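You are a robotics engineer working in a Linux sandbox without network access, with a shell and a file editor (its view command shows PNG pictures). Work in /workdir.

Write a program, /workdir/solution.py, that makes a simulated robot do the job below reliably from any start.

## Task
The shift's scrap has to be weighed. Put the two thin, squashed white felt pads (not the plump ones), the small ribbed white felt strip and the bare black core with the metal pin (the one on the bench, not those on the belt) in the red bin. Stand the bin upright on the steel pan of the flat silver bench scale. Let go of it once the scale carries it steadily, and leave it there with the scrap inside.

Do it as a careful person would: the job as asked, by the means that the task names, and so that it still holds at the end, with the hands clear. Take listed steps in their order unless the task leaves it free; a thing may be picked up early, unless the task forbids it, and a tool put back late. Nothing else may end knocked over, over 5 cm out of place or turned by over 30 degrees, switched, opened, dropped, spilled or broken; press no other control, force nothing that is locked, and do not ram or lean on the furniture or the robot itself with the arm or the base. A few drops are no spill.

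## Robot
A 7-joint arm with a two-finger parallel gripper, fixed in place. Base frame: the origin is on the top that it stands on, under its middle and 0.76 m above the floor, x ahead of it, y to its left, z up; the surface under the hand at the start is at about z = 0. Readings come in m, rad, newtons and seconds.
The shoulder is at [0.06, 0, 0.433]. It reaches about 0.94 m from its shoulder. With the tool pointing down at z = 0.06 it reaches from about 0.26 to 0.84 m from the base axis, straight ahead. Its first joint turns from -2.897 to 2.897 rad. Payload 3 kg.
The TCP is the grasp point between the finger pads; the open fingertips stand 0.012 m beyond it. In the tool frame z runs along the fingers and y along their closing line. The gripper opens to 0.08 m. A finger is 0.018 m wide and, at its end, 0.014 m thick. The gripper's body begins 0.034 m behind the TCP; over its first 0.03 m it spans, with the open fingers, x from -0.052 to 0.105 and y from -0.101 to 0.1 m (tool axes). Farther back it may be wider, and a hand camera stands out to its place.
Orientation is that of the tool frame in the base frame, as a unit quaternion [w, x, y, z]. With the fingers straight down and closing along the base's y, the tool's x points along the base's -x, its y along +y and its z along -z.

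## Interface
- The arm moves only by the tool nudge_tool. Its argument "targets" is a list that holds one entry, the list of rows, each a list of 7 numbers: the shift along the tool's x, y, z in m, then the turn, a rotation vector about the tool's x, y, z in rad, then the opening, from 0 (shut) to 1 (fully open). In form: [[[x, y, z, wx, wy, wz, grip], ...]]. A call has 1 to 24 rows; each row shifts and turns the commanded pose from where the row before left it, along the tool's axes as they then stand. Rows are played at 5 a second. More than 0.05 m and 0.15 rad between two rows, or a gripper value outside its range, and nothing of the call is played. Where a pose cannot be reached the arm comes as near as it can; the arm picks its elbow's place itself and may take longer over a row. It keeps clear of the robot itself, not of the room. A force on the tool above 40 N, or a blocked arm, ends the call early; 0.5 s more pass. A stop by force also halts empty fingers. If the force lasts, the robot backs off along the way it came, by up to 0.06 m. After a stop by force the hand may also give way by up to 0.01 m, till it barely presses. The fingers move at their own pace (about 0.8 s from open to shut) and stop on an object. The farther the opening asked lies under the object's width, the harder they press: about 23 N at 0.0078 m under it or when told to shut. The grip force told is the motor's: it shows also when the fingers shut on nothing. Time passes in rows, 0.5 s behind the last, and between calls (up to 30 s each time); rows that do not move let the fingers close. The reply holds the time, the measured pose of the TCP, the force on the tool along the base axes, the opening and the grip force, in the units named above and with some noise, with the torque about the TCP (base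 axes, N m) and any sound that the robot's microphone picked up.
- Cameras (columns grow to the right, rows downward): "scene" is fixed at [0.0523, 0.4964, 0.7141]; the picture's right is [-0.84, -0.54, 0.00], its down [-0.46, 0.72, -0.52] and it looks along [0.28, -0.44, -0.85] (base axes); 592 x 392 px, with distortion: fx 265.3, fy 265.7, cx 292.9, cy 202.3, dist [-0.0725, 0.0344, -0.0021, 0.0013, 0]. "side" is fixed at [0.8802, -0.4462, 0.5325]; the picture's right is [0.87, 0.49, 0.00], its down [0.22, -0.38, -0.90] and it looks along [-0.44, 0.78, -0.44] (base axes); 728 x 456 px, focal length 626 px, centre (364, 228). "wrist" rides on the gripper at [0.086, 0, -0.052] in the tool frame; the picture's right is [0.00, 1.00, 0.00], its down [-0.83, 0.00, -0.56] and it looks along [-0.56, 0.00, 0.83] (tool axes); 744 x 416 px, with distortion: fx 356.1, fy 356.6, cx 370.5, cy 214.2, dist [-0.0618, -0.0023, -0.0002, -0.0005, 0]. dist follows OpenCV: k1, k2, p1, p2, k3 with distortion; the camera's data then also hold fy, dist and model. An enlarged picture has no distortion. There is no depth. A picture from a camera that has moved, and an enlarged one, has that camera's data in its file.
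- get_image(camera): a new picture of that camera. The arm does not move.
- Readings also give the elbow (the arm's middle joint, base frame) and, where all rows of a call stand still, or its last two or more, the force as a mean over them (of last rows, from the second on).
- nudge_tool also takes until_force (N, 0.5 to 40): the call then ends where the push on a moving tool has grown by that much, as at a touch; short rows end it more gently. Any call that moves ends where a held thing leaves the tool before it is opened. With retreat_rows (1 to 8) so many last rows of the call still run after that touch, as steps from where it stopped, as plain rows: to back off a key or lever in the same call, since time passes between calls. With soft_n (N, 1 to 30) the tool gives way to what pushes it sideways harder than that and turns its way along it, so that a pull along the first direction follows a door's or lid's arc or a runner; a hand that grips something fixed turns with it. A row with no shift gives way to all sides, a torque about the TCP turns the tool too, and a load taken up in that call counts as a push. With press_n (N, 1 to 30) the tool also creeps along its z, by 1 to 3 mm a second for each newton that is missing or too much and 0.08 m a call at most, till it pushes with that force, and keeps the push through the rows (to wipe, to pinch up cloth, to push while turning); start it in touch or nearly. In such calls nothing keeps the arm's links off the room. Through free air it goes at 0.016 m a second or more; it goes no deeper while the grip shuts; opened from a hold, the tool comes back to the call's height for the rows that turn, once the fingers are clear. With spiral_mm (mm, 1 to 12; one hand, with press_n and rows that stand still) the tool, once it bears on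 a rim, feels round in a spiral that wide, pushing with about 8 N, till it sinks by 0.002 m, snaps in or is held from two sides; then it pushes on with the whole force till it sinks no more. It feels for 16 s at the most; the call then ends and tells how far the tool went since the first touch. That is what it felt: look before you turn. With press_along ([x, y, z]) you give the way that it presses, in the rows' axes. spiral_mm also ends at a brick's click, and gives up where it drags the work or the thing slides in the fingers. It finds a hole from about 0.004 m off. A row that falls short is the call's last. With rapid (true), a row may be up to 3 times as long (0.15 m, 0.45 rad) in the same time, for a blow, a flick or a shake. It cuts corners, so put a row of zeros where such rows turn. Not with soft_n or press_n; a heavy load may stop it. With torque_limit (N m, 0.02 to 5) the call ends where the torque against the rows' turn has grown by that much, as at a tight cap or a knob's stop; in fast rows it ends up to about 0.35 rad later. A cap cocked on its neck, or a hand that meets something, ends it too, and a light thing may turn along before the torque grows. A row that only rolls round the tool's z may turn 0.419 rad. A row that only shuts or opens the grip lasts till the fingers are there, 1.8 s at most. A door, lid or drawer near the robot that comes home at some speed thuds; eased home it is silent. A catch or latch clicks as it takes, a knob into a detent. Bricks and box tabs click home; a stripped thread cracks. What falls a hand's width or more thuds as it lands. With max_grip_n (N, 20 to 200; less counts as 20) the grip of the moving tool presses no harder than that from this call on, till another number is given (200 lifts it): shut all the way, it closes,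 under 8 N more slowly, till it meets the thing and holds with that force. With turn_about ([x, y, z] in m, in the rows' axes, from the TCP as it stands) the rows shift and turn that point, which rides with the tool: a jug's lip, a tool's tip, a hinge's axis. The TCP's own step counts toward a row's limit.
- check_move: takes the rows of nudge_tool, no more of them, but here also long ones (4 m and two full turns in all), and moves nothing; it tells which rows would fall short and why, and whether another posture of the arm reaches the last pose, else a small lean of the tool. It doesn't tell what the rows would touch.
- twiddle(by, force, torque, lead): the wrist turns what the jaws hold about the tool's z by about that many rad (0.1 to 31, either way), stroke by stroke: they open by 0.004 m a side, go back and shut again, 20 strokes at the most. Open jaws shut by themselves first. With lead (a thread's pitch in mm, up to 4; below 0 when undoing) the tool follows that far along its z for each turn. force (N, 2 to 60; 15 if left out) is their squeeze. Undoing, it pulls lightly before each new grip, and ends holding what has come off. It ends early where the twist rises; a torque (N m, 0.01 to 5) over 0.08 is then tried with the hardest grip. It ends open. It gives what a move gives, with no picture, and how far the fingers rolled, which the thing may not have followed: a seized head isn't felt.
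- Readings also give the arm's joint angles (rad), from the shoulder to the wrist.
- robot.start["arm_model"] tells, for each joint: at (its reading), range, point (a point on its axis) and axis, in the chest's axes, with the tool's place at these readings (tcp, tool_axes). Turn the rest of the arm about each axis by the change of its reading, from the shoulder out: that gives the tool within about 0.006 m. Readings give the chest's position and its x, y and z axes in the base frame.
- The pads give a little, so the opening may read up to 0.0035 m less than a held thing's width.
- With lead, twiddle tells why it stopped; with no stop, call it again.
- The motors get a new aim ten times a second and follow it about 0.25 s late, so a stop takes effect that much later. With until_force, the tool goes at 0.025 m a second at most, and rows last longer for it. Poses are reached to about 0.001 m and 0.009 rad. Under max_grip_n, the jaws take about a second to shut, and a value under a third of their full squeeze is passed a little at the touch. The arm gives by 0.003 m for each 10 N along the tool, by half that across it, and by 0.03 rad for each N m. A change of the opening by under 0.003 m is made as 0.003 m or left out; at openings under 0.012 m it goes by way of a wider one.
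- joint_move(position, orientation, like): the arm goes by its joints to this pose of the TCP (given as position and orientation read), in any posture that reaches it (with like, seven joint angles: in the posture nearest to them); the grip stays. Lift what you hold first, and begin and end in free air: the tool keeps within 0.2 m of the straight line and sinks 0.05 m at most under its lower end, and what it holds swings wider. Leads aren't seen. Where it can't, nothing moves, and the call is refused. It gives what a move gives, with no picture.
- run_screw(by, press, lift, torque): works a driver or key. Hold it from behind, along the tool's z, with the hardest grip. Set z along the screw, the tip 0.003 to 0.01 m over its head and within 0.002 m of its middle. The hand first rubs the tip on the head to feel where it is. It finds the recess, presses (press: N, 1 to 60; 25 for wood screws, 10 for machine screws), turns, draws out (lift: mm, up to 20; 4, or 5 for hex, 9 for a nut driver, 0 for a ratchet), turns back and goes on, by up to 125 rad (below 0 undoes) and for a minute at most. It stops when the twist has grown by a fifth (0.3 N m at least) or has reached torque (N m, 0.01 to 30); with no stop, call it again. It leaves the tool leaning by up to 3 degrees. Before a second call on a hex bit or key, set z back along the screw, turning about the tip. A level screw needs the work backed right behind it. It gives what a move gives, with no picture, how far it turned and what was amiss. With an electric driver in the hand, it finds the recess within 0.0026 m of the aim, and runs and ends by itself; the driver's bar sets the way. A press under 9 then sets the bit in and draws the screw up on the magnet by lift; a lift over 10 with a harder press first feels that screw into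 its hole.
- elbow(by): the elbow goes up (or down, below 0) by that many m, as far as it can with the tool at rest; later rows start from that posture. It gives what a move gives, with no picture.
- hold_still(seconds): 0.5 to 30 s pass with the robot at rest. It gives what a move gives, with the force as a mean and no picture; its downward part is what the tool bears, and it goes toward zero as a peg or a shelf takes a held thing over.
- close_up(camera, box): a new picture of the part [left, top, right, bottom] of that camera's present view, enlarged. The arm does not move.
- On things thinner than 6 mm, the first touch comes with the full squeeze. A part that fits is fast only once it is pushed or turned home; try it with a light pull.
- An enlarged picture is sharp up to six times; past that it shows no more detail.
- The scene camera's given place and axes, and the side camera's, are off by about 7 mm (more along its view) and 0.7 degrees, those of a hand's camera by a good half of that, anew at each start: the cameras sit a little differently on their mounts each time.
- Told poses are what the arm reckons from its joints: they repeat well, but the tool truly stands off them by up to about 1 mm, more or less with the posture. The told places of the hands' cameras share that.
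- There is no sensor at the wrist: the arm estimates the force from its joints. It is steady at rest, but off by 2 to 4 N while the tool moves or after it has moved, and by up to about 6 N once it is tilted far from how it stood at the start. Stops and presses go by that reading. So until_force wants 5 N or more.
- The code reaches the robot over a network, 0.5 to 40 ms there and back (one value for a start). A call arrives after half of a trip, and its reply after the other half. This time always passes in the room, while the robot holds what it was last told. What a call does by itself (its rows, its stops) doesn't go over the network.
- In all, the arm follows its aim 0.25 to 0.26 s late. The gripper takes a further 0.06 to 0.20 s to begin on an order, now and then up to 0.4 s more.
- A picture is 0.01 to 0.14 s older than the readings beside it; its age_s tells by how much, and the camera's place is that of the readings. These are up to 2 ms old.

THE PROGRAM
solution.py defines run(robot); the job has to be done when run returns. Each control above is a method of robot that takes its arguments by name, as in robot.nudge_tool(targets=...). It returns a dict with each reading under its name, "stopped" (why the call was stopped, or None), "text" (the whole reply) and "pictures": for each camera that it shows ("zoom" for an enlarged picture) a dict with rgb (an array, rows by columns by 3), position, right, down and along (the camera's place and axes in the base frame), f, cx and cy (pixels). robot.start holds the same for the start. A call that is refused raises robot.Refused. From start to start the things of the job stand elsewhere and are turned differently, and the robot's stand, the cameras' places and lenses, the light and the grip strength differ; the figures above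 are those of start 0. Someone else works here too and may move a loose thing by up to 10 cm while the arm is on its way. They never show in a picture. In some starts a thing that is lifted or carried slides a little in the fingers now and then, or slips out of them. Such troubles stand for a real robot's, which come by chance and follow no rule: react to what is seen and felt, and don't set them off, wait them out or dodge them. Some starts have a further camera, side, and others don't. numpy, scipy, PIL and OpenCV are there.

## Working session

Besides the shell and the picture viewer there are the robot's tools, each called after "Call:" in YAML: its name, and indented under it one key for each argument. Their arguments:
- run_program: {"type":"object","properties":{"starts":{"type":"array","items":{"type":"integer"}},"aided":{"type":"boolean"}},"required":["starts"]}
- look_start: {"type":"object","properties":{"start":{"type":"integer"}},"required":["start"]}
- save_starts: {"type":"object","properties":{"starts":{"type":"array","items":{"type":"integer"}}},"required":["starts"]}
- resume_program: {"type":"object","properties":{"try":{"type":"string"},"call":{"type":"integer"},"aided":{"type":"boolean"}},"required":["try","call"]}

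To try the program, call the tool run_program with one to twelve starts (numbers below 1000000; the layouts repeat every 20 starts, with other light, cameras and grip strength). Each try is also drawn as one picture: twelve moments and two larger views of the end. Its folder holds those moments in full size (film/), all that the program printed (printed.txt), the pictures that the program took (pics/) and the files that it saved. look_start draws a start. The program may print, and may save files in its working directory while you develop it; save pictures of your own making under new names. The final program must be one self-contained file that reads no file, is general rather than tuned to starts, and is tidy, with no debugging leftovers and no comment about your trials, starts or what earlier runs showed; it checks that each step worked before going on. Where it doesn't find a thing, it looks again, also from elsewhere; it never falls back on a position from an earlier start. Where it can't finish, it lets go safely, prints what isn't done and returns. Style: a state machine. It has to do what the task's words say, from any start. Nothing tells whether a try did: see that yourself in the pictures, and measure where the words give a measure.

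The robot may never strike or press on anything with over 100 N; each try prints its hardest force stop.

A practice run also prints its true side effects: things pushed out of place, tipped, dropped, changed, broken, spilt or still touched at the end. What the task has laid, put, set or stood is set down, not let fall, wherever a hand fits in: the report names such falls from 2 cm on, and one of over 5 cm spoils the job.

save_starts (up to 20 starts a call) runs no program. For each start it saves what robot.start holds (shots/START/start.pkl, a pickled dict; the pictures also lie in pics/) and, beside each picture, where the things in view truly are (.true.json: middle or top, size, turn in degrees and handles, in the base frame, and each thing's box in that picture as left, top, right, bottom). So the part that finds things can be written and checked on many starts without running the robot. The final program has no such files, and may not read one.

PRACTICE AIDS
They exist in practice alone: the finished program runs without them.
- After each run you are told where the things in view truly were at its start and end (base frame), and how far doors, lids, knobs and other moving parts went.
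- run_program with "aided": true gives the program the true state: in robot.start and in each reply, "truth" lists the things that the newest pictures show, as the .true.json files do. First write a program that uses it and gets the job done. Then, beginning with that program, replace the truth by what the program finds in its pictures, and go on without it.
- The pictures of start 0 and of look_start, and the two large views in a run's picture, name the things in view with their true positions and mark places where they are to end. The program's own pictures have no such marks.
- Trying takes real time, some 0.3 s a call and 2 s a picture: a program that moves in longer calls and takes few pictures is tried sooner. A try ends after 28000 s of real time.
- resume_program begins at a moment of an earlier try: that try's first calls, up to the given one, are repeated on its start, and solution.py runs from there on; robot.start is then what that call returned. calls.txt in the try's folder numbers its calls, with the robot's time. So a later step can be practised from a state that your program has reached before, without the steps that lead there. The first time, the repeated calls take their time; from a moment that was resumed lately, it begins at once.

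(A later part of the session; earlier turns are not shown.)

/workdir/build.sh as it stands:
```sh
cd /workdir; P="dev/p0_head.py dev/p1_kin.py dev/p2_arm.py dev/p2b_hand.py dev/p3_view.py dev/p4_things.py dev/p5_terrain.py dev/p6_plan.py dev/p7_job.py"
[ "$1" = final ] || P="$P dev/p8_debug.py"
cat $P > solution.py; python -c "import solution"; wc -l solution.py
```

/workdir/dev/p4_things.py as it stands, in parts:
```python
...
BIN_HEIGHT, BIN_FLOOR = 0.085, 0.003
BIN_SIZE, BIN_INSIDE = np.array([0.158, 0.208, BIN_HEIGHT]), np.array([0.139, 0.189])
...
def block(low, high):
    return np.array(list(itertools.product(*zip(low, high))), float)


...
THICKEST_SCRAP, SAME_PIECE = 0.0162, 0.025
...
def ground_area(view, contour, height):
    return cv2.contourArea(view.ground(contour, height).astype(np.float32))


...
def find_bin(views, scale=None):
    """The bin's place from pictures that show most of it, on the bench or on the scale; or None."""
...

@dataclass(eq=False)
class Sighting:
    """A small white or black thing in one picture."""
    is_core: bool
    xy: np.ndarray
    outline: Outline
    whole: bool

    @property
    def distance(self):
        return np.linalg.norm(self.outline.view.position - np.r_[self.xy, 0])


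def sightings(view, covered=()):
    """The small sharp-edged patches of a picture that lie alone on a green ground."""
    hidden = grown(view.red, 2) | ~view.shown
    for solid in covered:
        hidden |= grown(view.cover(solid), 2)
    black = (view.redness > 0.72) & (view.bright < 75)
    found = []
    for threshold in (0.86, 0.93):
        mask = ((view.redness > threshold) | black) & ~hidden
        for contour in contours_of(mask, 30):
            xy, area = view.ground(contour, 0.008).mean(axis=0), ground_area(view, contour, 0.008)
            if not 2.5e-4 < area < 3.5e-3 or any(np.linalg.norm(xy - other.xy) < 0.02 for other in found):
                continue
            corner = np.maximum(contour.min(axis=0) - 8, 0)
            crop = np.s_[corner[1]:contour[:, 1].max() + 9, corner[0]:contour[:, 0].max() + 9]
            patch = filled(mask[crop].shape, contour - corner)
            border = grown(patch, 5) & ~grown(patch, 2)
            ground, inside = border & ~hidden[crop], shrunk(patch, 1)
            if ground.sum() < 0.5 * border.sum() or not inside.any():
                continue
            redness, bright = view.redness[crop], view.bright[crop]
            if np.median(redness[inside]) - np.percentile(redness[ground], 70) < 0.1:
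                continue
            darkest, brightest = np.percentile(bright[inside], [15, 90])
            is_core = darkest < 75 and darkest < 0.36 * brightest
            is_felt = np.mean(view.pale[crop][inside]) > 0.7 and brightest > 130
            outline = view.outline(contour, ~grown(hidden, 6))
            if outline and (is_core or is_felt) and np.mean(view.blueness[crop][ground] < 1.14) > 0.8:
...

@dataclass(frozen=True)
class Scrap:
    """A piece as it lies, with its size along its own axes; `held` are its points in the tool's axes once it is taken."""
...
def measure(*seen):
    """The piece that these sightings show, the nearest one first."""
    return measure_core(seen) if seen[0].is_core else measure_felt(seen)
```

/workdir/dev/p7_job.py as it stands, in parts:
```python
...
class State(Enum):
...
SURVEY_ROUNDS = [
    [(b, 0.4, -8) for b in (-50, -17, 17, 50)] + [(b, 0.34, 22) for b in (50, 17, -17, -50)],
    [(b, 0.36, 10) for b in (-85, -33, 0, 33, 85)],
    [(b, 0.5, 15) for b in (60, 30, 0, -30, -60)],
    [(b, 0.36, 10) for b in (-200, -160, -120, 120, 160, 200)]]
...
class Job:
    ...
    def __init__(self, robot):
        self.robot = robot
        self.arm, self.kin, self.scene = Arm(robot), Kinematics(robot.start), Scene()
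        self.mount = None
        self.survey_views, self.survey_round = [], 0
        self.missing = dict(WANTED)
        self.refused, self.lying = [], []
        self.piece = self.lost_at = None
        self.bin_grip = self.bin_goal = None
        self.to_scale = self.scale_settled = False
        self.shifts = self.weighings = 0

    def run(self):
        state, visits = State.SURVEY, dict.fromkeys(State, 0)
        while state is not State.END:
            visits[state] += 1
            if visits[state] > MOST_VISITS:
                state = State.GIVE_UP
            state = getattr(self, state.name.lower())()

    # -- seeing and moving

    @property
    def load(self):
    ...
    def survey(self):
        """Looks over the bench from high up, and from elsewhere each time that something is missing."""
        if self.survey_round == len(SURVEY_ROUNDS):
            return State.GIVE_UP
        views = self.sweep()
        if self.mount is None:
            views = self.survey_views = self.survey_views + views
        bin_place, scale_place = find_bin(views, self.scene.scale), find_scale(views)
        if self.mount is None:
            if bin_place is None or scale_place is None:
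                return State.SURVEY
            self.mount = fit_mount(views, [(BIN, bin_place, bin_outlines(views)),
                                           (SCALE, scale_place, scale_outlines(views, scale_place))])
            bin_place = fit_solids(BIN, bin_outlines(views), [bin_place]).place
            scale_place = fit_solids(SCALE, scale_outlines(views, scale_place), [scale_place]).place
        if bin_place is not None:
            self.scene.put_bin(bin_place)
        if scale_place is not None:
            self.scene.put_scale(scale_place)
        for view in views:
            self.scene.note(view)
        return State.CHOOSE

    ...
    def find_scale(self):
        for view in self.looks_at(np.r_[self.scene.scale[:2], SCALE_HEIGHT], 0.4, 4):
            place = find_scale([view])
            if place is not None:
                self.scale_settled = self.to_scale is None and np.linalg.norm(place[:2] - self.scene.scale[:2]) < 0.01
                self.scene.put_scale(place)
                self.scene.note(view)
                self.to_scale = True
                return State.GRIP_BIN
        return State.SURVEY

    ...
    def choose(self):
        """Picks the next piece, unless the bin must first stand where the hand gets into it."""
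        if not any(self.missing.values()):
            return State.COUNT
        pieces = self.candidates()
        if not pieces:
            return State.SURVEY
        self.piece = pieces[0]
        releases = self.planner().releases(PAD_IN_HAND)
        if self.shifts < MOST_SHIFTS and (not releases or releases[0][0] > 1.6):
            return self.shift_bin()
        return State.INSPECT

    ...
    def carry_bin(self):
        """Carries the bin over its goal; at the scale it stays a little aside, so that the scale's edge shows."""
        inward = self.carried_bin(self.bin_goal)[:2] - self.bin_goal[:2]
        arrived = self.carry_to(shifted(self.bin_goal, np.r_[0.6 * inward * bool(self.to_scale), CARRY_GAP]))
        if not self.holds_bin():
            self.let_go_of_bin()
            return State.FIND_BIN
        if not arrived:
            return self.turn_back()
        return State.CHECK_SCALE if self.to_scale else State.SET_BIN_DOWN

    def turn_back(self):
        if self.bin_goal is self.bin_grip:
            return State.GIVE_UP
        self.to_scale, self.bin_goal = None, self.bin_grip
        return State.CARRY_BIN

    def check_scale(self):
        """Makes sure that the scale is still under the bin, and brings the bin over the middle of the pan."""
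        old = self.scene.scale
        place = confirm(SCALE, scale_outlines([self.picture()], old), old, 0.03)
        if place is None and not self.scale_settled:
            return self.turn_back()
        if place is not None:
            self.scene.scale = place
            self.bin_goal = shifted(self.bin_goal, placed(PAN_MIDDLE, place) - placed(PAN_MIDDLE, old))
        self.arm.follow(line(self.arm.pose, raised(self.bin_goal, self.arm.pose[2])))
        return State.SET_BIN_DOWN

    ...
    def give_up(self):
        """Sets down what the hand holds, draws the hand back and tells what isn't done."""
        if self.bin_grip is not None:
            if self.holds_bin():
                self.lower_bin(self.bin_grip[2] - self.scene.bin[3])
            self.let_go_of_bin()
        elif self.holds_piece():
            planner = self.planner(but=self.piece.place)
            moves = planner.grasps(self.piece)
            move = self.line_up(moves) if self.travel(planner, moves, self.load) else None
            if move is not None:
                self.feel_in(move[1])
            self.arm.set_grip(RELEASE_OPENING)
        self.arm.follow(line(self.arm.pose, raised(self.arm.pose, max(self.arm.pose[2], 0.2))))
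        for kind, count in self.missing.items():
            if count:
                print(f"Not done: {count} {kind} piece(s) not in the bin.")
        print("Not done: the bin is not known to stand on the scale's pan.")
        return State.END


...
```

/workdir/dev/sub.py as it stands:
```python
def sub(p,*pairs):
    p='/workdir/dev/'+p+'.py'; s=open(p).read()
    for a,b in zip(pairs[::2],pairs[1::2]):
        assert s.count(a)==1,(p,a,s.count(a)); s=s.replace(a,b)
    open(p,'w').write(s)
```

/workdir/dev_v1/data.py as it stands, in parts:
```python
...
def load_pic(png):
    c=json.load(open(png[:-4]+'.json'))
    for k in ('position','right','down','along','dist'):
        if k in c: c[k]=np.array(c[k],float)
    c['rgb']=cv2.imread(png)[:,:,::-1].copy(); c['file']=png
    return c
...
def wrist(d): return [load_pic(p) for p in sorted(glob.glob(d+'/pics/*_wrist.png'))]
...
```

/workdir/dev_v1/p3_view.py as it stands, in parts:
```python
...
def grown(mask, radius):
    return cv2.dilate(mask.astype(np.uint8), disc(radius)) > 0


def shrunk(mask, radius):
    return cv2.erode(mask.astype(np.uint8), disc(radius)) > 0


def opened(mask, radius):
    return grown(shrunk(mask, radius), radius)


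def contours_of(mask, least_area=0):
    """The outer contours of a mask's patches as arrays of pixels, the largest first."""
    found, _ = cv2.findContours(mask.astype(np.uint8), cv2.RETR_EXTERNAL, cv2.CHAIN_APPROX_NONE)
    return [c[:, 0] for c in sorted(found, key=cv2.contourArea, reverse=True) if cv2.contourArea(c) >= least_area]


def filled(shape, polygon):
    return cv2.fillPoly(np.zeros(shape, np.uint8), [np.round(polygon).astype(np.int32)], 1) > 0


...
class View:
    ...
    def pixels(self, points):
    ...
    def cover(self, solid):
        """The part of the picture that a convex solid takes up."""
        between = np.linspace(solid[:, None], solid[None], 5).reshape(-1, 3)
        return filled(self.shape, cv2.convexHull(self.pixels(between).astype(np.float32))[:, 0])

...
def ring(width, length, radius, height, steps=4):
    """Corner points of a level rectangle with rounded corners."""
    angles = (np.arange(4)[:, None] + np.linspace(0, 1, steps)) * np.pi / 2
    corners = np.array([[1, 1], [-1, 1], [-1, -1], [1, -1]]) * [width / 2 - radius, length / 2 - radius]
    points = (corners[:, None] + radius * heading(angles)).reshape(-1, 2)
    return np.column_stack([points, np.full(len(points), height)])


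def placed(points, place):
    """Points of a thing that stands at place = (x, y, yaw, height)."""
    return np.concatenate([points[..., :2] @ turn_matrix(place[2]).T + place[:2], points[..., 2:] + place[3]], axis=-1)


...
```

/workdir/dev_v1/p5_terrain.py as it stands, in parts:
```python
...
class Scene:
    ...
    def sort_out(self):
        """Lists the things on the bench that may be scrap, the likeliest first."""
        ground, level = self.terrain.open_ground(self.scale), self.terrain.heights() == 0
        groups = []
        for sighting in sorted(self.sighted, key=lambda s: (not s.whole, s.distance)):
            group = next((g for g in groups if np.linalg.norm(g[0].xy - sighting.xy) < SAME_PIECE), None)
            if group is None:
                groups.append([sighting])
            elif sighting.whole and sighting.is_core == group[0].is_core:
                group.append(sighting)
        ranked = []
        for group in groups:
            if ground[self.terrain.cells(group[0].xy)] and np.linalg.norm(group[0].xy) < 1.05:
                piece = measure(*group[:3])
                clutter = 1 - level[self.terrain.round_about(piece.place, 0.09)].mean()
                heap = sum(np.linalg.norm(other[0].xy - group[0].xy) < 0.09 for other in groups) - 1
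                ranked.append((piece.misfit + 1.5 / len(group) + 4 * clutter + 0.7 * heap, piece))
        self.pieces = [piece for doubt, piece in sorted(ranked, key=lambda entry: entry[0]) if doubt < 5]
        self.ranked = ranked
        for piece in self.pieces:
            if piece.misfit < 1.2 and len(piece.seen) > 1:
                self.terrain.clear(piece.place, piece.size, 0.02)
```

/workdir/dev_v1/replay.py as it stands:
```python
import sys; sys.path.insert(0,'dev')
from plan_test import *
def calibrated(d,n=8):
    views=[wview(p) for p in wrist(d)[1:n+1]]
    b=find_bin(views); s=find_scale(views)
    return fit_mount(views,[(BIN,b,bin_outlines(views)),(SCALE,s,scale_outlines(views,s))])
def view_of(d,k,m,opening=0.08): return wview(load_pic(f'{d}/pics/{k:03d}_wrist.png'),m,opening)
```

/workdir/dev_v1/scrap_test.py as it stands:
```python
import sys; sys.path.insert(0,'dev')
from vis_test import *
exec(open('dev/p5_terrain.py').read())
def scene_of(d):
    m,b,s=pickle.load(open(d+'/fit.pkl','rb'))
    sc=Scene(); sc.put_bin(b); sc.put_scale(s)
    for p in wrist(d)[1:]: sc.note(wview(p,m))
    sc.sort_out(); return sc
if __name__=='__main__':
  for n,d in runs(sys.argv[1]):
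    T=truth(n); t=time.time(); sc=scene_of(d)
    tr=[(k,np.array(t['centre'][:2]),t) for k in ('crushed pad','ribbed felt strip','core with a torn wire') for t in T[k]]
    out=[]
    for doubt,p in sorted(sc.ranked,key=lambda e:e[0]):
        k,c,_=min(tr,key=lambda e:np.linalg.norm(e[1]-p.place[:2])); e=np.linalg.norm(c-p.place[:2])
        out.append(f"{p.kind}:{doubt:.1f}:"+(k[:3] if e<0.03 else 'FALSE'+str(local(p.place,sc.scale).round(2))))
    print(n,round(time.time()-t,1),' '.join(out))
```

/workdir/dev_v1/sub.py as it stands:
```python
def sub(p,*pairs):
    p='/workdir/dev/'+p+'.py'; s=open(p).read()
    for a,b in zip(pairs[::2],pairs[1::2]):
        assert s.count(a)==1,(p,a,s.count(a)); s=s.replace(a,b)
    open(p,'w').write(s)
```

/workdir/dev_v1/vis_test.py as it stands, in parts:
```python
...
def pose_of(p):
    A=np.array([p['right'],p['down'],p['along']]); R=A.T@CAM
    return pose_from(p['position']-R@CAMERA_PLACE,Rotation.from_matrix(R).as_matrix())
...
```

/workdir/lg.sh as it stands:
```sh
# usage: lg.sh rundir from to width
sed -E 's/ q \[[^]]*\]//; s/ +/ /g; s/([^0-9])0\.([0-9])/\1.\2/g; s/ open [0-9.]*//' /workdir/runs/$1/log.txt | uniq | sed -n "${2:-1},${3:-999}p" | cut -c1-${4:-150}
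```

View /tmp/m.png

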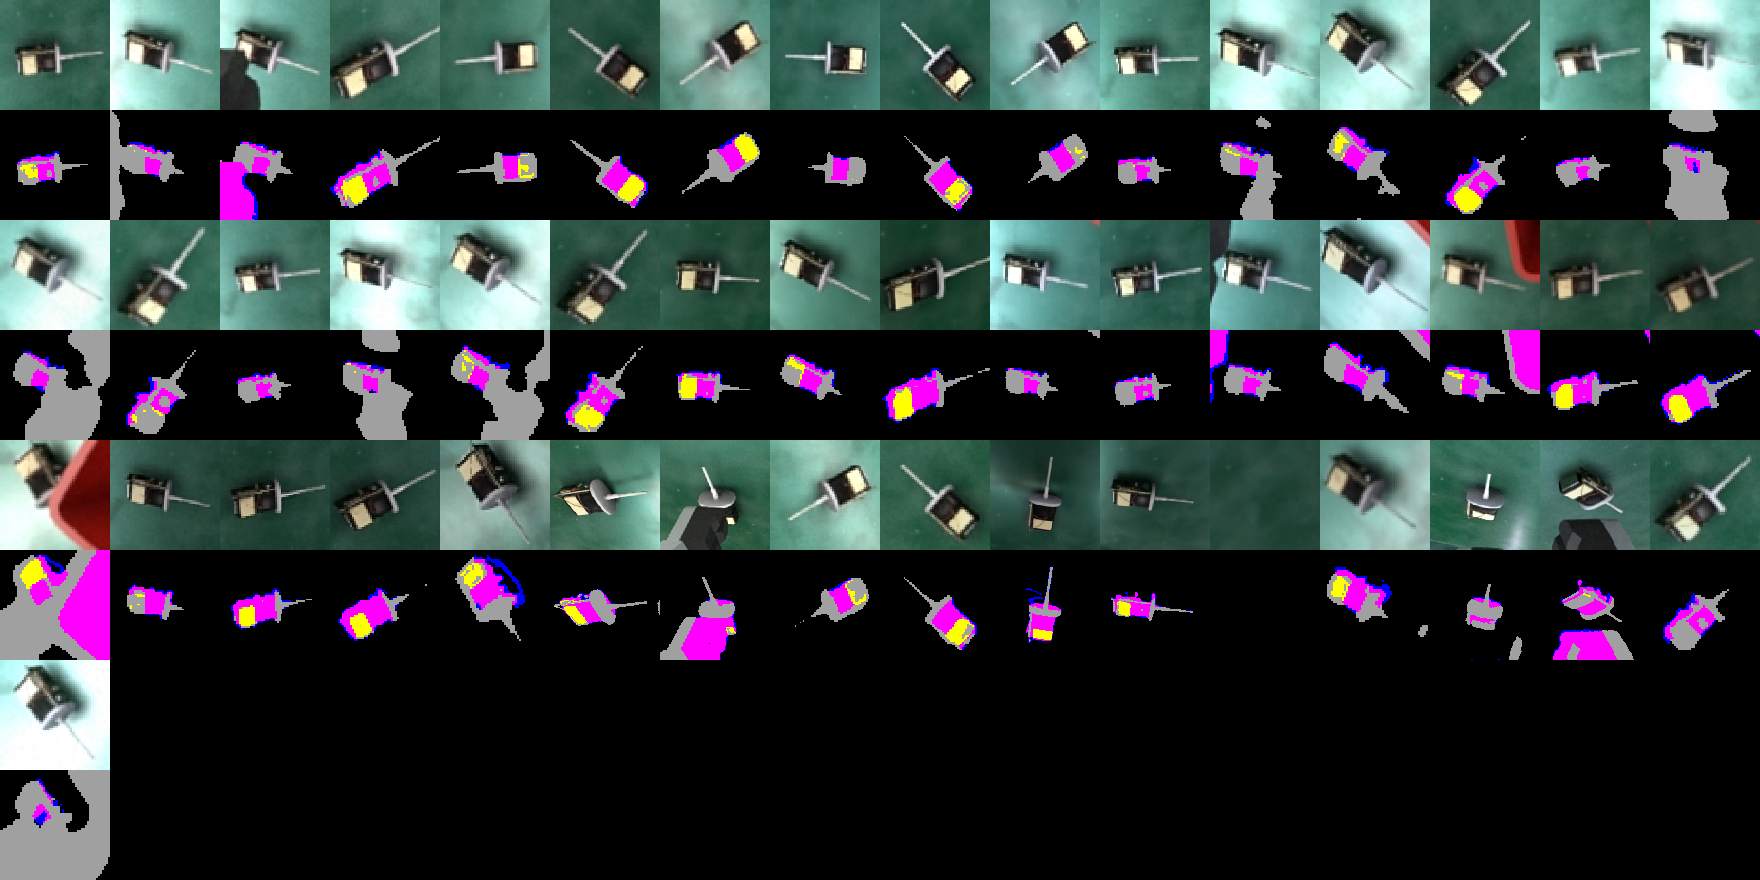

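```bash
cd /workdir && cat > /tmp/e2.py <<'EOF'
import sys,re; sys.path.insert(0,'/workdir/dev')
from sub import sub
s=open('/workdir/dev/p4_things.py').read()
a=s.index('@dataclass(eq=False)\nclass Sighting'); b=s.index('@dataclass(frozen=True)\nclass Scrap')
s=s[:a]+'''@dataclass(eq=False)
class Sighting:
    """A small white ("felt") or black ("core") thing in one picture; `whole` if nothing hides or touches it."""
    kind: str
    xy: np.ndarray
    outline: Outline
    whole: bool

    @property
    def distance(self):
        return np.linalg.norm(self.outline.view.position - np.r_[self.xy, 0])


def patch_kind(bright, pale):
    """What a patch is, by the brightness of its pixels and by which of them are pale; None if it is no scrap."""
    brightest = np.percentile(bright, 92)
    if np.mean(bright < min(90, 0.38 * brightest)) > 0.14:
        return "core"
    return "felt" if np.mean(pale) > 0.7 and brightest > 110 else None


def sightings(view, covered=()):
    """The small sharp-edged patches of a picture that lie alone on a green ground."""
    hidden = grown(view.red & (view.bright > 12), 2) | ~view.shown
    hidden = grown(opened(view.red, 2), 3) | ~view.shown
    for solid in covered:
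        hidden |= grown(view.cover(solid), 2)
    found = []
    for threshold in (0.86, 0.93):
        mask = (view.redness > threshold) & ~hidden
        for contour in contours_of(mask, 30):
            xy, area = view.ground(contour, 0.008).mean(axis=0), ground_area(view, contour, 0.008)
            grazing = np.linalg.norm(xy - view.position[:2]) > 2.3 * view.position[2]
            if grazing or not 2.5e-4 < area < 3.5e-3 or any(np.linalg.norm(xy - other.xy) < 0.02 for other in found):
                continue
            corner = np.maximum(contour.min(axis=0) - 8, 0)
            crop = np.s_[corner[1]:contour[:, 1].max() + 9, corner[0]:contour[:, 0].max() + 9]
            patch = filled(mask[crop].shape, contour - corner)
            border = grown(patch, 5) & ~grown(patch, 2)
            ground, inside = border & ~hidden[crop], shrunk(patch, 1)
            if ground.sum() < 0.5 * border.sum() or not inside.any():
                continue
            if np.median(view.redness[crop][inside]) - np.percentile(view.redness[crop][ground], 70) < 0.1:
                continue
            kind = patch_kind(view.bright[crop][inside], view.pale[crop][inside])
            outline = view.outline(contour, ~grown(hidden, 6))
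            if kind and outline and np.mean(view.blueness[crop][ground] < 1.14) > 0.8:
                clear = contour.min() > 2 and (contour.max(axis=0) + 3 < view.shape[::-1]).all()
                found.append(Sighting(kind, xy, outline, clear and ground.sum() > 0.85 * border.sum()))
    return found


def contents(view, place):
    """How many felt pieces and cores a picture shows in the bin that stands at that place."""
    inside = view.cover(placed(ring(*BIN_INSIDE, 0.01, BIN_HEIGHT), place)) & view.shown
    things = opened((view.redness < 1.5) & inside, 1)
    black = opened(things & (view.bright < 50), 1)
    cores = [c for c in contours_of(grown(black, 2)) if ground_area(view, c, place[3] + 0.015) > 3e-4]
    white = things & (view.bright > 70)
    for contour in cores:
        white &= ~view.cover(block([-0.024, -0.024, 0], [0.024, 0.024, 0.01]) + np.r_[view.ground(contour, place[3] + 0.012).mean(axis=0), place[3] + 0.005])
    areas = np.array([ground_area(view, c, place[3] + 0.012) for c in contours_of(opened(white, 2))])
    return {"felt": int(np.maximum(1, np.round(areas[areas > 2.5e-4] / 8e-4)).sum()), "core": min(1, len(cores))}


'''+s[b:]
s=s.replace("    hidden = grown(view.red & (view.bright > 12), 2) | ~view.shown\n","")
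s=s.replace("if seen[0].is_core else","if seen[0].kind == \"core\" else")
open('/workdir/dev/p4_things.py','w').write(s)
sub('p5_terrain',
"""            group = next((g for g in groups if np.linalg.norm(g[0].xy - sighting.xy) < SAME_PIECE), None)
            if group is None:
                groups.append([sighting])
            elif sighting.whole and sighting.is_core == group[0].is_core:
                group.append(sighting)
        ranked = []
""",
"""            group = next((g for g in groups if np.linalg.norm(g[0].xy - sighting.xy) < SAME_PIECE), None)
            if group is None:
                groups.append([sighting])
            elif sighting.whole:
                group.append(sighting)
        groups = [max(([s for s in group if s.kind == kind] for kind in ("core", "felt")), key=len) for group in groups]
        ranked = []
""")
EOF
python /tmp/e2.py; cat > /tmp/t4.py <<'EOF'
import sys; sys.path.insert(0,'dev')
from replay import *
tiles=[]
for d,ks in (('runs/009_start58',(418,446,482)),('runs/009_start46',(144,)),('runs/009_start60',None)):
    m=calibrated(d)
    if ks is None: ks=[int(p['file'][-13:-10]) for p in wrist(d)[30:] if abs(pose_of(p)[2]-0.36)<0.04][:4]
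    for k in ks:
        v=view_of(d,k,m); b=find_bin([v])
        if b is None: continue
        print(k,contents(v,b))
        c=v.pixels(np.r_[b[:2],0][None])[0].astype(int); sl=np.s_[max(0,c[1]-110):max(0,c[1]-110)+220,c[0]-110:c[0]+110]
        a=load_pic(f'{d}/pics/{k:03d}_wrist.png')['rgb'][sl]
        r=np.clip((v.redness[sl]-0.8)*200,0,255).astype(np.uint8)
        t=np.vstack([a,cv2.applyColorMap(r,cv2.COLORMAP_JET)[:,:,::-1]]); tiles.append(cv2.resize(t,(250,500)))
cv2.imwrite('/tmp/m.png',np.hstack(tiles)[:,:,::-1])
EOF
python /tmp/t4.py; python dev/scrap_test.py '00[45]_*'
```

```text
418 {'felt': 2, 'core': 1}
446 {'felt': 2, 'core': 1}
482 {'felt': 2, 'core': 1}
170 {'felt': 2, 'core': 1}
174 {'felt': 2, 'core': 1}
177 {'felt': 2, 'core': 1}
201 {'felt': 4, 'core': 0}
21 2.9 felt:0.9:cru felt:1.4:rib core:1.5:cor felt:2.0:cru felt:26.6:FALSE[-0.46  0.08] felt:42.6:FALSE[ 0.32 -0.47] felt:67.2:FALSE[-0.15 -0.45]
26 2.7 felt:0.9:cru core:1.0:cor felt:1.0:rib felt:1.1:cru
27 2.6 felt:1.0:rib core:1.1:cor felt:1.2:cru felt:1.6:cru
32 3.0 felt:1.0:cru felt:1.1:cru felt:1.3:rib core:1.4:cor
38 2.6 felt:0.9:cru felt:1.1:cru felt:1.2:rib core:1.6:cor felt:3.5:FALSE[0.44 0.26]
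39 2.7 felt:1.1:rib felt:1.2:cru core:1.5:cor felt:2.1:cru felt:10.0:FALSE[-0.46 -0.04]
22 3.4 felt:1.1:rib felt:1.1:cru felt:1.4:cru core:1.4:cor felt:4.3:FALSE[-0.51 -0.18] felt:8.6:FALSE[-0.47  0.02] felt:9.8:FALSE[-0.43 -0.18]
28 3.0 felt:0.9:cru felt:1.1:cru felt:1.1:rib core:1.8:cor felt:15.6:FALSE[-0.35  0.26]
31 3.6 felt:1.1:cru felt:1.1:rib felt:1.2:cru core:1.4:cor felt:7.0:FALSE[-0.09 -1.09] felt:10.7:FALSE[-0.06 -0.47] felt:36.7:FALSE[ 0.06 -0.48] felt:48.6:FALSE[-0.29 -0.49]
33 2.9 felt:0.9:rib felt:1.2:cru core:1.3:cor felt:2.1:cru
```

View /tmp/m.png

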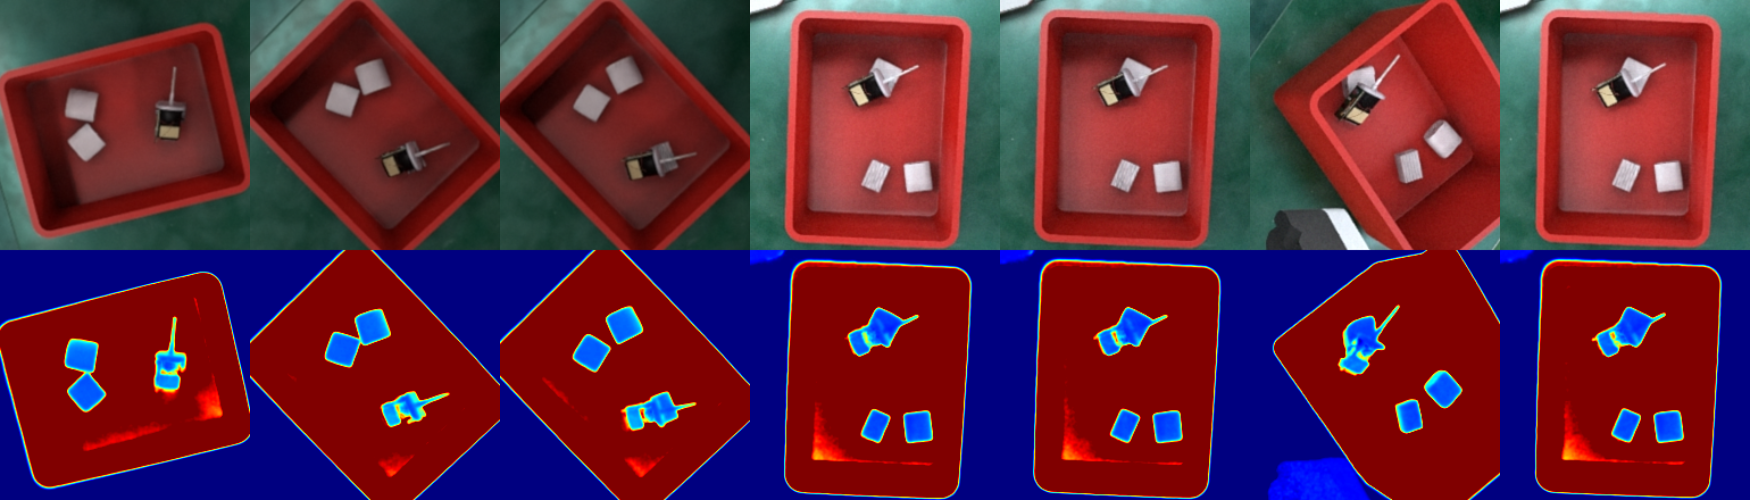

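```bash
cd /workdir && cat > /tmp/e3.py <<'EOF'
import sys,re; sys.path.insert(0,'/workdir/dev')
from sub import sub
s=open('/workdir/dev/p4_things.py').read()
a=s.index('def contents('); b=s.index('@dataclass(frozen=True)\nclass Scrap')
s=s[:a]+'''def contents(view, place):
    """How many pieces of each kind a picture shows in the bin; one that lies under another is missed."""
    inside = view.cover(placed(ring(*BIN_INSIDE, 0.01, BIN_HEIGHT), place)) & view.shown
    black = (view.redness < 2.2) & (view.bright < 35)
    count = {"felt": 0, "core": 0}
    for contour in contours_of(opened(((view.redness < 1.5) | black) & inside, 1)):
        area, bright = ground_area(view, contour, place[3] + 0.012), view.bright[shrunk(filled(view.shape, contour), 1)]
        if area > 3e-4 and len(bright):
            if np.mean(bright < 0.33 * np.percentile(bright, 92)) > 0.1:
                count["core"] = 1
            else:
                count["felt"] += max(1, round(area / 9e-4))
    return count


'''+s[b:]
open('/workdir/dev/p4_things.py','w').write(s)
sub('p5_terrain',"if doubt < 5]","if doubt < 3.2]")
sub('p7_job',
"""        if self.survey_round == len(SURVEY_ROUNDS):
            return State.GIVE_UP
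        views""","""        if self.survey_round == len(SURVEY_ROUNDS):
            return State.GIVE_UP
        views""",
"""        if not pieces:
            return State.SURVEY
""","""        if not pieces:
            return State.SURVEY if self.survey_round < len(SURVEY_ROUNDS) else State.FIND_SCALE
""",
"""            state = getattr(self, state.name.lower())()
""","""            state = getattr(self, state.name.lower())()
        for kind, count in self.missing.items():
            if count:
                print(f"Not done: {count} {kind} piece(s) not known to be in the bin.")
""",
"""        for kind, count in self.missing.items():
            if count:
                print(f"Not done: {count} {kind} piece(s) not in the bin.")
""","",
"""        self.to_scale = self.scale_settled = False
""","""        self.to_scale = self.scale_doubted = self.scale_settled = False
""",
"self.scale_settled = self.to_scale is None and np","self.scale_settled = self.scale_doubted and np",
"0.6 * inward * bool(self.to_scale)","0.6 * inward * self.to_scale",
"        self.to_scale, self.bin_goal = None, self.bin_grip","        self.to_scale, self.bin_goal = False, self.bin_grip",
"""        if place is None and not self.scale_settled:
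""","""        if place is None and not self.scale_settled:
            self.scale_doubted = True
""",
"            self.scale_settled = False\n","",
)
EOF
python /tmp/e3.py; python /tmp/t4.py; sh build.sh
```

```text
418 {'felt': 2, 'core': 1}
446 {'felt': 2, 'core': 1}
482 {'felt': 2, 'core': 1}
170 {'felt': 2, 'core': 1}
174 {'felt': 2, 'core': 1}
177 {'felt': 2, 'core': 1}
201 {'felt': 2, 'core': 1}
1669 solution.py
```

Call:
run_program:
  starts: [58,46,59,47]
  aided: true

```text
start 58: the program ran to its end; ended at 277 s after 195 calls; force stops 1, the hardest at 40 N; side effects: none; picture: runs/010_start58/film.png
truly, at the start (base frame, m): crushed pad middle [0.337, -0.816, 0.006], turned -100.0 degrees; reject bin middle [0.202, -0.261, 0.043], turned 134.0 degrees; crushed pad middle [0.359, -0.689, 0.006], turned -92.0 degrees; ribbed felt strip middle [0.601, -0.559, 0.005], turned 135.0 degrees; core with a torn wire middle [0.481, -0.552, 0.009], turned 135.0 degrees; bench scale pan top [0.164, -0.614, 0.018], turned 135.0 degrees; wick sleeve middle [-0.032, -0.378, 0.016], turned -117.0 degrees; wick sleeve middle [-0.031, -0.436, 0.014], turned -61.0 degrees; wick sleeve middle [-0.032, -0.442, 0.014], turned -67.0 degrees; wick sleeve middle [-0.035, -0.422, 0.012], turned -58.0 degrees; wick sleeve middle [-0.036, -0.384, 0.013], turned -115.0 degrees; wick sleeve middle [-0.028, -0.382, 0.013], turned 71.0 degrees; wick sleeve middle [-0.031, -0.456, 0.013], turned -165.0 degrees; wick sleeve middle [-0.038, -0.462, 0.013], turned 165.0 degrees; wick sleeve middle [-0.048, -0.458, 0.012], turned 159.0 degrees; wick sleeve middle [-0.03, -0.406, 0.011], turned 125.0 degrees
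truly, at the end (base frame, m): crushed pad middle [0.134, -0.578, 0.027], turned 23.0 degrees; reject bin middle [0.168, -0.611, 0.061], turned 45.0 degrees; crushed pad middle [0.202, -0.647, 0.027], turned -157.0 degrees; ribbed felt strip middle [0.22, -0.608, 0.026], turned -16.0 degrees; core with a torn wire middle [0.143, -0.564, 0.041], turned 153.0 degrees; bench scale pan top [0.164, -0.614, 0.018], turned 135.0 degrees; bench scale middle [0.177, -0.601, 0.009], turned 135.0 degrees; bench scale tare button middle [0.199, -0.501, 0.019], slid to -0.0 (shut 0.0, open 0.002); wick sleeve middle [0.006, -0.463, 0.009], turned 115.0 degrees; wick sleeve middle [-0.014, -0.487, 0.009], turned -147.0 degrees; wick sleeve middle [0.002, -0.454, 0.014], turned 153.0 degrees; wick sleeve middle [0.023, -0.445, 0.008], turned -162.0 degrees; wick sleeve middle [0.027, -0.433, 0.013], turned -172.0 degrees; wick sleeve middle [-0.024, -0.498, 0.009], turned -149.0 degrees; wick sleeve middle [-0.018, -0.49, 0.009], turned -145.0 degrees; wick sleeve middle [0.018, -0.446, 0.009], turned -162.0 degrees
truly, parts that move: bench scale tare button slides from 0 (shut) to 2 (open) mm: -0 at the start, -0 to -0 on the way, -0 at the end; tester power switch turns from 0 (shut) to 90 (open) degrees: 90 at the start, 90 to 90 on the way, 90 at the end; test key slides from 0 (shut) to 5 (open) mm: -0 at the start, -0 to -0 on the way, -0 at the end; call lamp switch turns from 0 (shut) to 90 (open) degrees: 0 at the start, 0 to 0 on the way, 0 at the end; emergency stop slides from 0 (shut) to 9 (open) mm: -0 at the start, -0 to -0 on the way, -0 at the end; bench lamp switch turns from 0 (shut) to 90 (open) degrees: 90 at the start, 90 to 90 on the way, 90 at the end

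start 46: the program ran to its end; ended at 239 s after 172 calls; force stops 0; side effects: none; picture: runs/010_start46/film.png
truly, at the start (base frame, m): crushed pad middle [0.389, -0.334, 0.006], turned 35.0 degrees; reject bin middle [-0.01, -0.845, 0.043], turned 148.0 degrees; crushed pad middle [0.283, -0.409, 0.006], turned 43.0 degrees; ribbed felt strip middle [0.02, -0.33, 0.005], turned -90.0 degrees; core with a torn wire middle [0.1, -0.42, 0.009], turned -90.0 degrees; bench scale pan top [0.368, -0.6, 0.018], turned -90.0 degrees
truly, at the end (base frame, m): crushed pad middle [0.328, -0.567, 0.027], turned -62.0 degrees; reject bin middle [0.366, -0.6, 0.061], turned -180.0 degrees; crushed pad middle [0.372, -0.645, 0.027], turned 25.0 degrees; ribbed felt strip middle [0.367, -0.548, 0.026], turned -111.0 degrees; core with a torn wire middle [0.352, -0.655, 0.039], turned -74.0 degrees; bench scale pan top [0.368, -0.6, 0.018], turned -90.0 degrees; bench scale middle [0.35, -0.6, 0.009], turned -90.0 degrees; bench scale tare button middle [0.264, -0.655, 0.019], slid to -0.0 (shut 0.0, open 0.002); wick sleeve middle [0.373, -0.818, 0.009], turned -110.0 degrees; wick sleeve middle [0.37, -0.827, 0.014], turned -72.0 degrees; wick sleeve middle [0.337, -0.825, 0.013], turned -37.0 degrees; wick sleeve middle [0.348, -0.819, 0.008], turned -27.0 degrees; wick sleeve middle [0.331, -0.826, 0.012], turned -34.0 degrees; wick sleeve middle [0.353, -0.822, 0.009], turned -27.0 degrees; wick sleeve middle [0.325, -0.821, 0.009], turned -41.0 degrees; wick sleeve middle [0.419, -0.815, 0.009], turned -14.0 degrees
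truly, parts that move: tester power switch turns from 0 (shut) to 90 (open) degrees: 90 at the start, 90 to 90 on the way, 90 at the end; test key slides from 0 (shut) to 5 (open) mm: -0 at the start, -0 to -0 on the way, -0 at the end; call lamp switch turns from 0 (shut) to 90 (open) degrees: 0 at the start, 0 to 0 on the way, 0 at the end; bench scale tare button slides from 0 (shut) to 2 (open) mm: -0 at the start, -0 to -0 on the way, -0 at the end; emergency stop slides from 0 (shut) to 9 (open) mm: -0 at the start, -0 to -0 on the way, -0 at the end; bench lamp switch turns from 0 (shut) to 90 (open) degrees: 90 at the start, 90 to 90 on the way, 90 at the end

start 59: the program ran to its end; ended at 215 s after 146 calls; force stops 0; side effects: none; picture: runs/010_start59/film.png
truly, at the start (base frame, m): crushed pad middle [0.337, -0.816, 0.006], turned -100.0 degrees; reject bin middle [0.204, -0.233, 0.043], turned -3.0 degrees; crushed pad middle [0.359, -0.689, 0.006], turned -92.0 degrees; ribbed felt strip middle [0.601, -0.559, 0.005], turned 135.0 degrees; core with a torn wire middle [0.481, -0.552, 0.009], turned 135.0 degrees; bench scale pan top [0.164, -0.614, 0.018], turned 135.0 degrees
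truly, at the end (base frame, m): crushed pad middle [0.337, -0.816, 0.006], turned -100.0 degrees; reject bin middle [0.158, -0.614, 0.061], turned 45.0 degrees; crushed pad middle [0.12, -0.577, 0.027], turned -66.0 degrees; ribbed felt strip middle [0.144, -0.67, 0.026], turned -166.0 degrees; core with a torn wire middle [0.17, -0.659, 0.03], turned -53.0 degrees; bench scale pan top [0.164, -0.614, 0.018], turned 135.0 degrees; bench scale middle [0.177, -0.601, 0.009], turned 135.0 degrees; bench scale tare button middle [0.199, -0.501, 0.019], slid to -0.0 (shut 0.0, open 0.002); wick sleeve middle [-0.014, -0.487, 0.009], turned -147.0 degrees; wick sleeve middle [-0.024, -0.498, 0.009], turned -149.0 degrees; wick sleeve middle [0.006, -0.463, 0.009], turned 115.0 degrees; wick sleeve middle [-0.018, -0.49, 0.009], turned -145.0 degrees; wick sleeve middle [0.002, -0.454, 0.014], turned 153.0 degrees; wick sleeve middle [-0.022, -0.492, 0.009], turned -149.0 degrees; wick sleeve middle [0.023, -0.445, 0.008], turned -162.0 degrees; wick sleeve middle [-0.01, -0.473, 0.009], turned 163.0 degrees
truly, parts that move: bench scale tare button slides from 0 (shut) to 2 (open) mm: -0 at the start, -0 to -0 on the way, -0 at the end; tester power switch turns from 0 (shut) to 90 (open) degrees: 90 at the start, 90 to 90 on the way, 90 at the end; test key slides from 0 (shut) to 5 (open) mm: -0 at the start, -0 to -0 on the way, -0 at the end; call lamp switch turns from 0 (shut) to 90 (open) degrees: 0 at the start, 0 to 0 on the way, 0 at the end; emergency stop slides from 0 (shut) to 9 (open) mm: -0 at the start, -0 to -0 on the way, -0 at the end
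Not done: 1 felt piece(s) not known to be in the bin.

start 47: the program ran to its end; ended at 199 s after 143 calls; force stops 0; side effects: none; picture: runs/010_start47/film.png
truly, at the start (base frame, m): crushed pad middle [0.389, -0.234, 0.006], turned 35.0 degrees; reject bin middle [0.101, -0.754, 0.043], turned -57.0 degrees; crushed pad middle [0.283, -0.309, 0.006], turned 43.0 degrees; ribbed felt strip middle [0.02, -0.23, 0.005], turned -90.0 degrees; core with a torn wire middle [0.1, -0.32, 0.009], turned -90.0 degrees; bench scale pan top [0.368, -0.5, 0.018], turned -90.0 degrees; bench scale middle [0.35, -0.5, 0.009], turned -90.0 degrees; bench scale tare button middle [0.264, -0.555, 0.019], slid to -0.0 (shut 0.0, open 0.002)
truly, at the end (base frame, m): crushed pad middle [0.413, -0.473, 0.027], turned 61.0 degrees; reject bin middle [0.373, -0.502, 0.061], turned 0.0 degrees; crushed pad middle [0.347, -0.456, 0.027], turned -7.0 degrees; ribbed felt strip middle [0.376, -0.559, 0.025], turned -18.0 degrees; core with a torn wire middle [0.362, -0.557, 0.039], turned -70.0 degrees; bench scale pan top [0.368, -0.5, 0.018], turned -90.0 degrees; bench scale middle [0.35, -0.5, 0.009], turned -90.0 degrees; bench scale tare button middle [0.264, -0.555, 0.019], slid to -0.0 (shut 0.0, open 0.002); wick sleeve middle [0.419, -0.715, 0.009], turned -14.0 degrees; wick sleeve middle [0.37, -0.727, 0.014], turned -72.0 degrees; wick sleeve middle [0.413, -0.718, 0.009], turned -14.0 degrees; wick sleeve middle [0.337, -0.725, 0.013], turned -37.0 degrees; wick sleeve middle [0.392, -0.722, 0.009], turned -62.0 degrees; wick sleeve middle [0.353, -0.722, 0.009], turned -27.0 degrees; wick sleeve middle [0.393, -0.727, 0.011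], turned -63.0 degrees; wick sleeve middle [0.37, -0.722, 0.007], turned -112.0 degrees
truly, parts that move: bench scale tare button slides from 0 (shut) to 2 (open) mm: -0 at the start, -0 to -0 on the way, -0 at the end; tester power switch turns from 0 (shut) to 90 (open) degrees: 90 at the start, 90 to 90 on the way, 90 at the end; test key slides from 0 (shut) to 5 (open) mm: -0 at the start, -0 to -0 on the way, -0 at the end; emergency stop slides from 0 (shut) to 9 (open) mm: -0 at the start, -0 to -0 on the way, -0 at the end; call lamp switch turns from 0 (shut) to 90 (open) degrees: 0 at the start, 0 to 0 on the way, 0 at the end
```

```bash
cd /workdir && echo 59; sh lg.sh 010_start59 | grep -v "confirm\|STOW" | sed -n '20,60p' | cut -c1-140; echo 58; sh lg.sh 010_start58 | grep -B7 -A8 "stop " | grep -v confirm | head -48
```

```text
59
 63.1 sight felt [ .601 -.559 2.38 ] size [22.4 27.6 10.4] mis .40 n3
 63.1 PICK at [ .636 -.497 .122 -2.094 -.262 0. ]
 63.1 elbow -.3470
 68.1 sight felt [ .601 -.557 2.368] size [22.9 29.1 9.9] mis .29 n3
 69.3 line_up (.5028 [[ .601 -.557 .016 5.51 -.175 0. ]]) 8
 76.0 stop stopped in row 1: the held thing left the tool; the commanded pose is [-0. 0. -0.]
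 77.4 closed True .0198 7.0000
 84.3 line_up (.9955 [[ .165 -.258 .036 5.708 .175 .349]]) 8
 93.4 CHOOSE at [ .165 -.258 .155 -.575 .175 .349]
 93.4 cand (c[ .47 -.57]) {'felt': 1, 'core': 1}
 93.4 INSPECT at [ .165 -.258 .155 -.575 .175 .349]
 93.4 elbow -.3440
 95.4 elbow still -.3440
 98.4 sight core [ .473 -.568 5.696] size [28. 42. 19.] mis .80 n2
 98.4 PICK at [ .412 -.521 .122 -.698 -.262 0. ]
 102.7 sight core [ .469 -.561 5.466] size [28. 42. 19.] mis .40 n3
 104.6 line_up (.2916 [[ .469 -.561 .015 10.178 0. 0. ]]) 8
 110.4 closed True .0252 19.2000
 117.5 line_up (1.4040 [[ .199 -.272 .036 6.145 .175 .384]]) 8
 126.4 CHOOSE at [ .199 -.272 .155 -.138 .175 .384]
 126.4 cand () {'felt': 1, 'core': 0}
 126.4 SURVEY at [ .199 -.272 .155 -.138 .175 .384]
 131.5 swing True
 140.0 find_bin [ .203 -.232 -.063 0. ]
 140.0 find_scale [ .176 -.6 2.359 0. ]
 140.0 CHOOSE at [.382 .162 .44 .465 .175 0. ]
 140.0 cand () {'felt': 1, 'core': 0}
 140.0 SURVEY at [.382 .162 .44 .465 .175 0. ]
 143.5 swing True
 152.2 find_bin None
 152.2 find_scale [ .176 -.601 2.359 0. ]
 152.2 CHOOSE at [-.177 -.44 .44 -2.066 .262 0. ]
 152.2 cand () {'felt': 1, 'core': 0}
 152.2 SURVEY at [-.177 -.44 .44 -2.066 .262 0. ]
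 156.5 swing True
 169.8 find_bin None
 169.8 find_scale [ .177 -.6 2.358 0. ]
 169.8 CHOOSE at [-.004 .354 .44 1.75 .175 0. ]
 169.8 cand () {'felt': 1, 'core': 0}
 169.8 FIND_SCALE at [-.004 .354 .44 1.75 .175 0. ]
 169.8 elbow .6000
58
 56.8 elbow still 1.1550
 60.8 sight felt [ .336 -.82 1.401] size [27.6 29.9 12.5] mis .35 n3
 60.8 PICK at [ .323 -.752 .122 -1.396 -.262 0. ]
 69.8 sight felt [ .336 -.818 1.402] size [28.1 29.8 12.5] mis .28 n3
 73.1 line_up (2.9231 [[ .317 -.8 .018 1.402 .663 0. ]]) 3
 79.5 closed True .0196 11.1000
 79.5 STOW at [ .317 -.8 .018 1.402 .663 0. ]
 84.2 stop stopped in row 16: the held thing left the tool; the commanded pose is [ .055 -.054 -.005]
 84.2 travel failed 8 ((.5806 [[ .168 -.287 .155 8.27 .087 -.279] [ .168 -.287 .042 8.27 .087 -.279]]))
 86.2 SEARCH at [ .223 -.341 .15 2.01 .166 -.238]
 90.3 cand (f[ .6 -.56] c[ .47 -.57] f[ .27 -.41]) {'felt': 2, 'core': 1}
 90.3 CHOOSE at [ .244 -.333 .277 .349 .524 0. ]
 90.3 cand (f[ .6 -.56] c[ .47 -.57] f[ .27 -.41]) {'felt': 2, 'core': 1}
 90.3 INSPECT at [ .244 -.333 .277 .349 .524 0. ]
 94.7 sight felt [ .597 -.559 2.367] size [16. 28.6 16.6] mis 1.08 n3
 94.7 PICK at [ .546 -.516 .122 -.698 -.262 0. ]
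 98.9 sight felt [ .6 -.56 2.358] size [21.6 28.9 11.2] mis .25 n3
 100.1 line_up (.5789 [[ .593 -.553 .015 7.07 0. 0. ]]) 8
 106.1 closed True .0145 10.5000
 106.1 STOW at [ .593 -.553 .015 .787 0. 0. ]
 107.2 stop stopped in row 1: the force on the tool passed its limit at 40 N (the [ .428 -.264 -.134]
 107.2 travel failed 8 ((.8497 [[ .166 -.291 .155 8.27 .175 -.349] [ .166 -.291 .035 8.27 .175 -.349]]))
 110.2 SEARCH at [ .594 -.555 .15 .788 -.004 .006]
 110.2 elbow .3420
 113.5 cand (c[ .47 -.57] f[ .27 -.41] f[ .59 -.56]) {'felt': 2, 'core': 1}
 113.5 CHOOSE at [ .611 -.541 .277 .698 .524 0. ]
 113.5 cand (c[ .47 -.57] f[ .27 -.41] f[ .59 -.56]) {'felt': 2, 'core': 1}
 113.5 INSPECT at [ .611 -.541 .277 .698 .524 0. ]
 118.7 sight None
 122.4 sight felt [ .265 -.414 1.967] size [28.2 29.1 12.4] mis .30 n3
 122.4 PICK at [ .237 -.39 .136 -.698 0. 0. ]
 129.6 sight felt [ .264 -.414 1.968] size [28. 29.6 12.7] mis .31 n3
 130.7 line_up (.2963 [[ .264 -.414 .015 1.968 0. 0. ]]) 8
 137.0 stop stopped in row 1: the held thing left the tool; the commanded pose is [ 0. -.001 -0. ]
 137.0 closed True .0183 20.0000
 137.0 STOW at [ .264 -.414 .015 1.967 -.001 .002]
 141.2 line_up (.7622 [[ .168 -.29 .035 8.264 .175 -.349]]) 8
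 150.6 CHOOSE at [ .168 -.29 .155 1.981 .175 -.349]
 150.6 cand (c[ .47 -.57] f[ .59 -.56]) {'felt': 1, 'core': 1}
 150.6 INSPECT at [ .168 -.29 .155 1.981 .175 -.349]
 150.6 elbow -.8950
--
 159.1 sight felt [ .589 -.559 2.326] size [21.2 29.6 12.7] mis .39 n2
 159.1 PICK at [ .536 -.514 .122 -.698 -.262 0. ]
 159.1 elbow -.3440
 164.1 sight felt [ .59 -.559 2.321] size [21.7 29.1 11.4] mis .25 n3
 165.5 line_up (.3050 [[ .59 -.559 .015 7.033 0. 0. ]]) 8
 171.5 closed True .0147 6.1000
```

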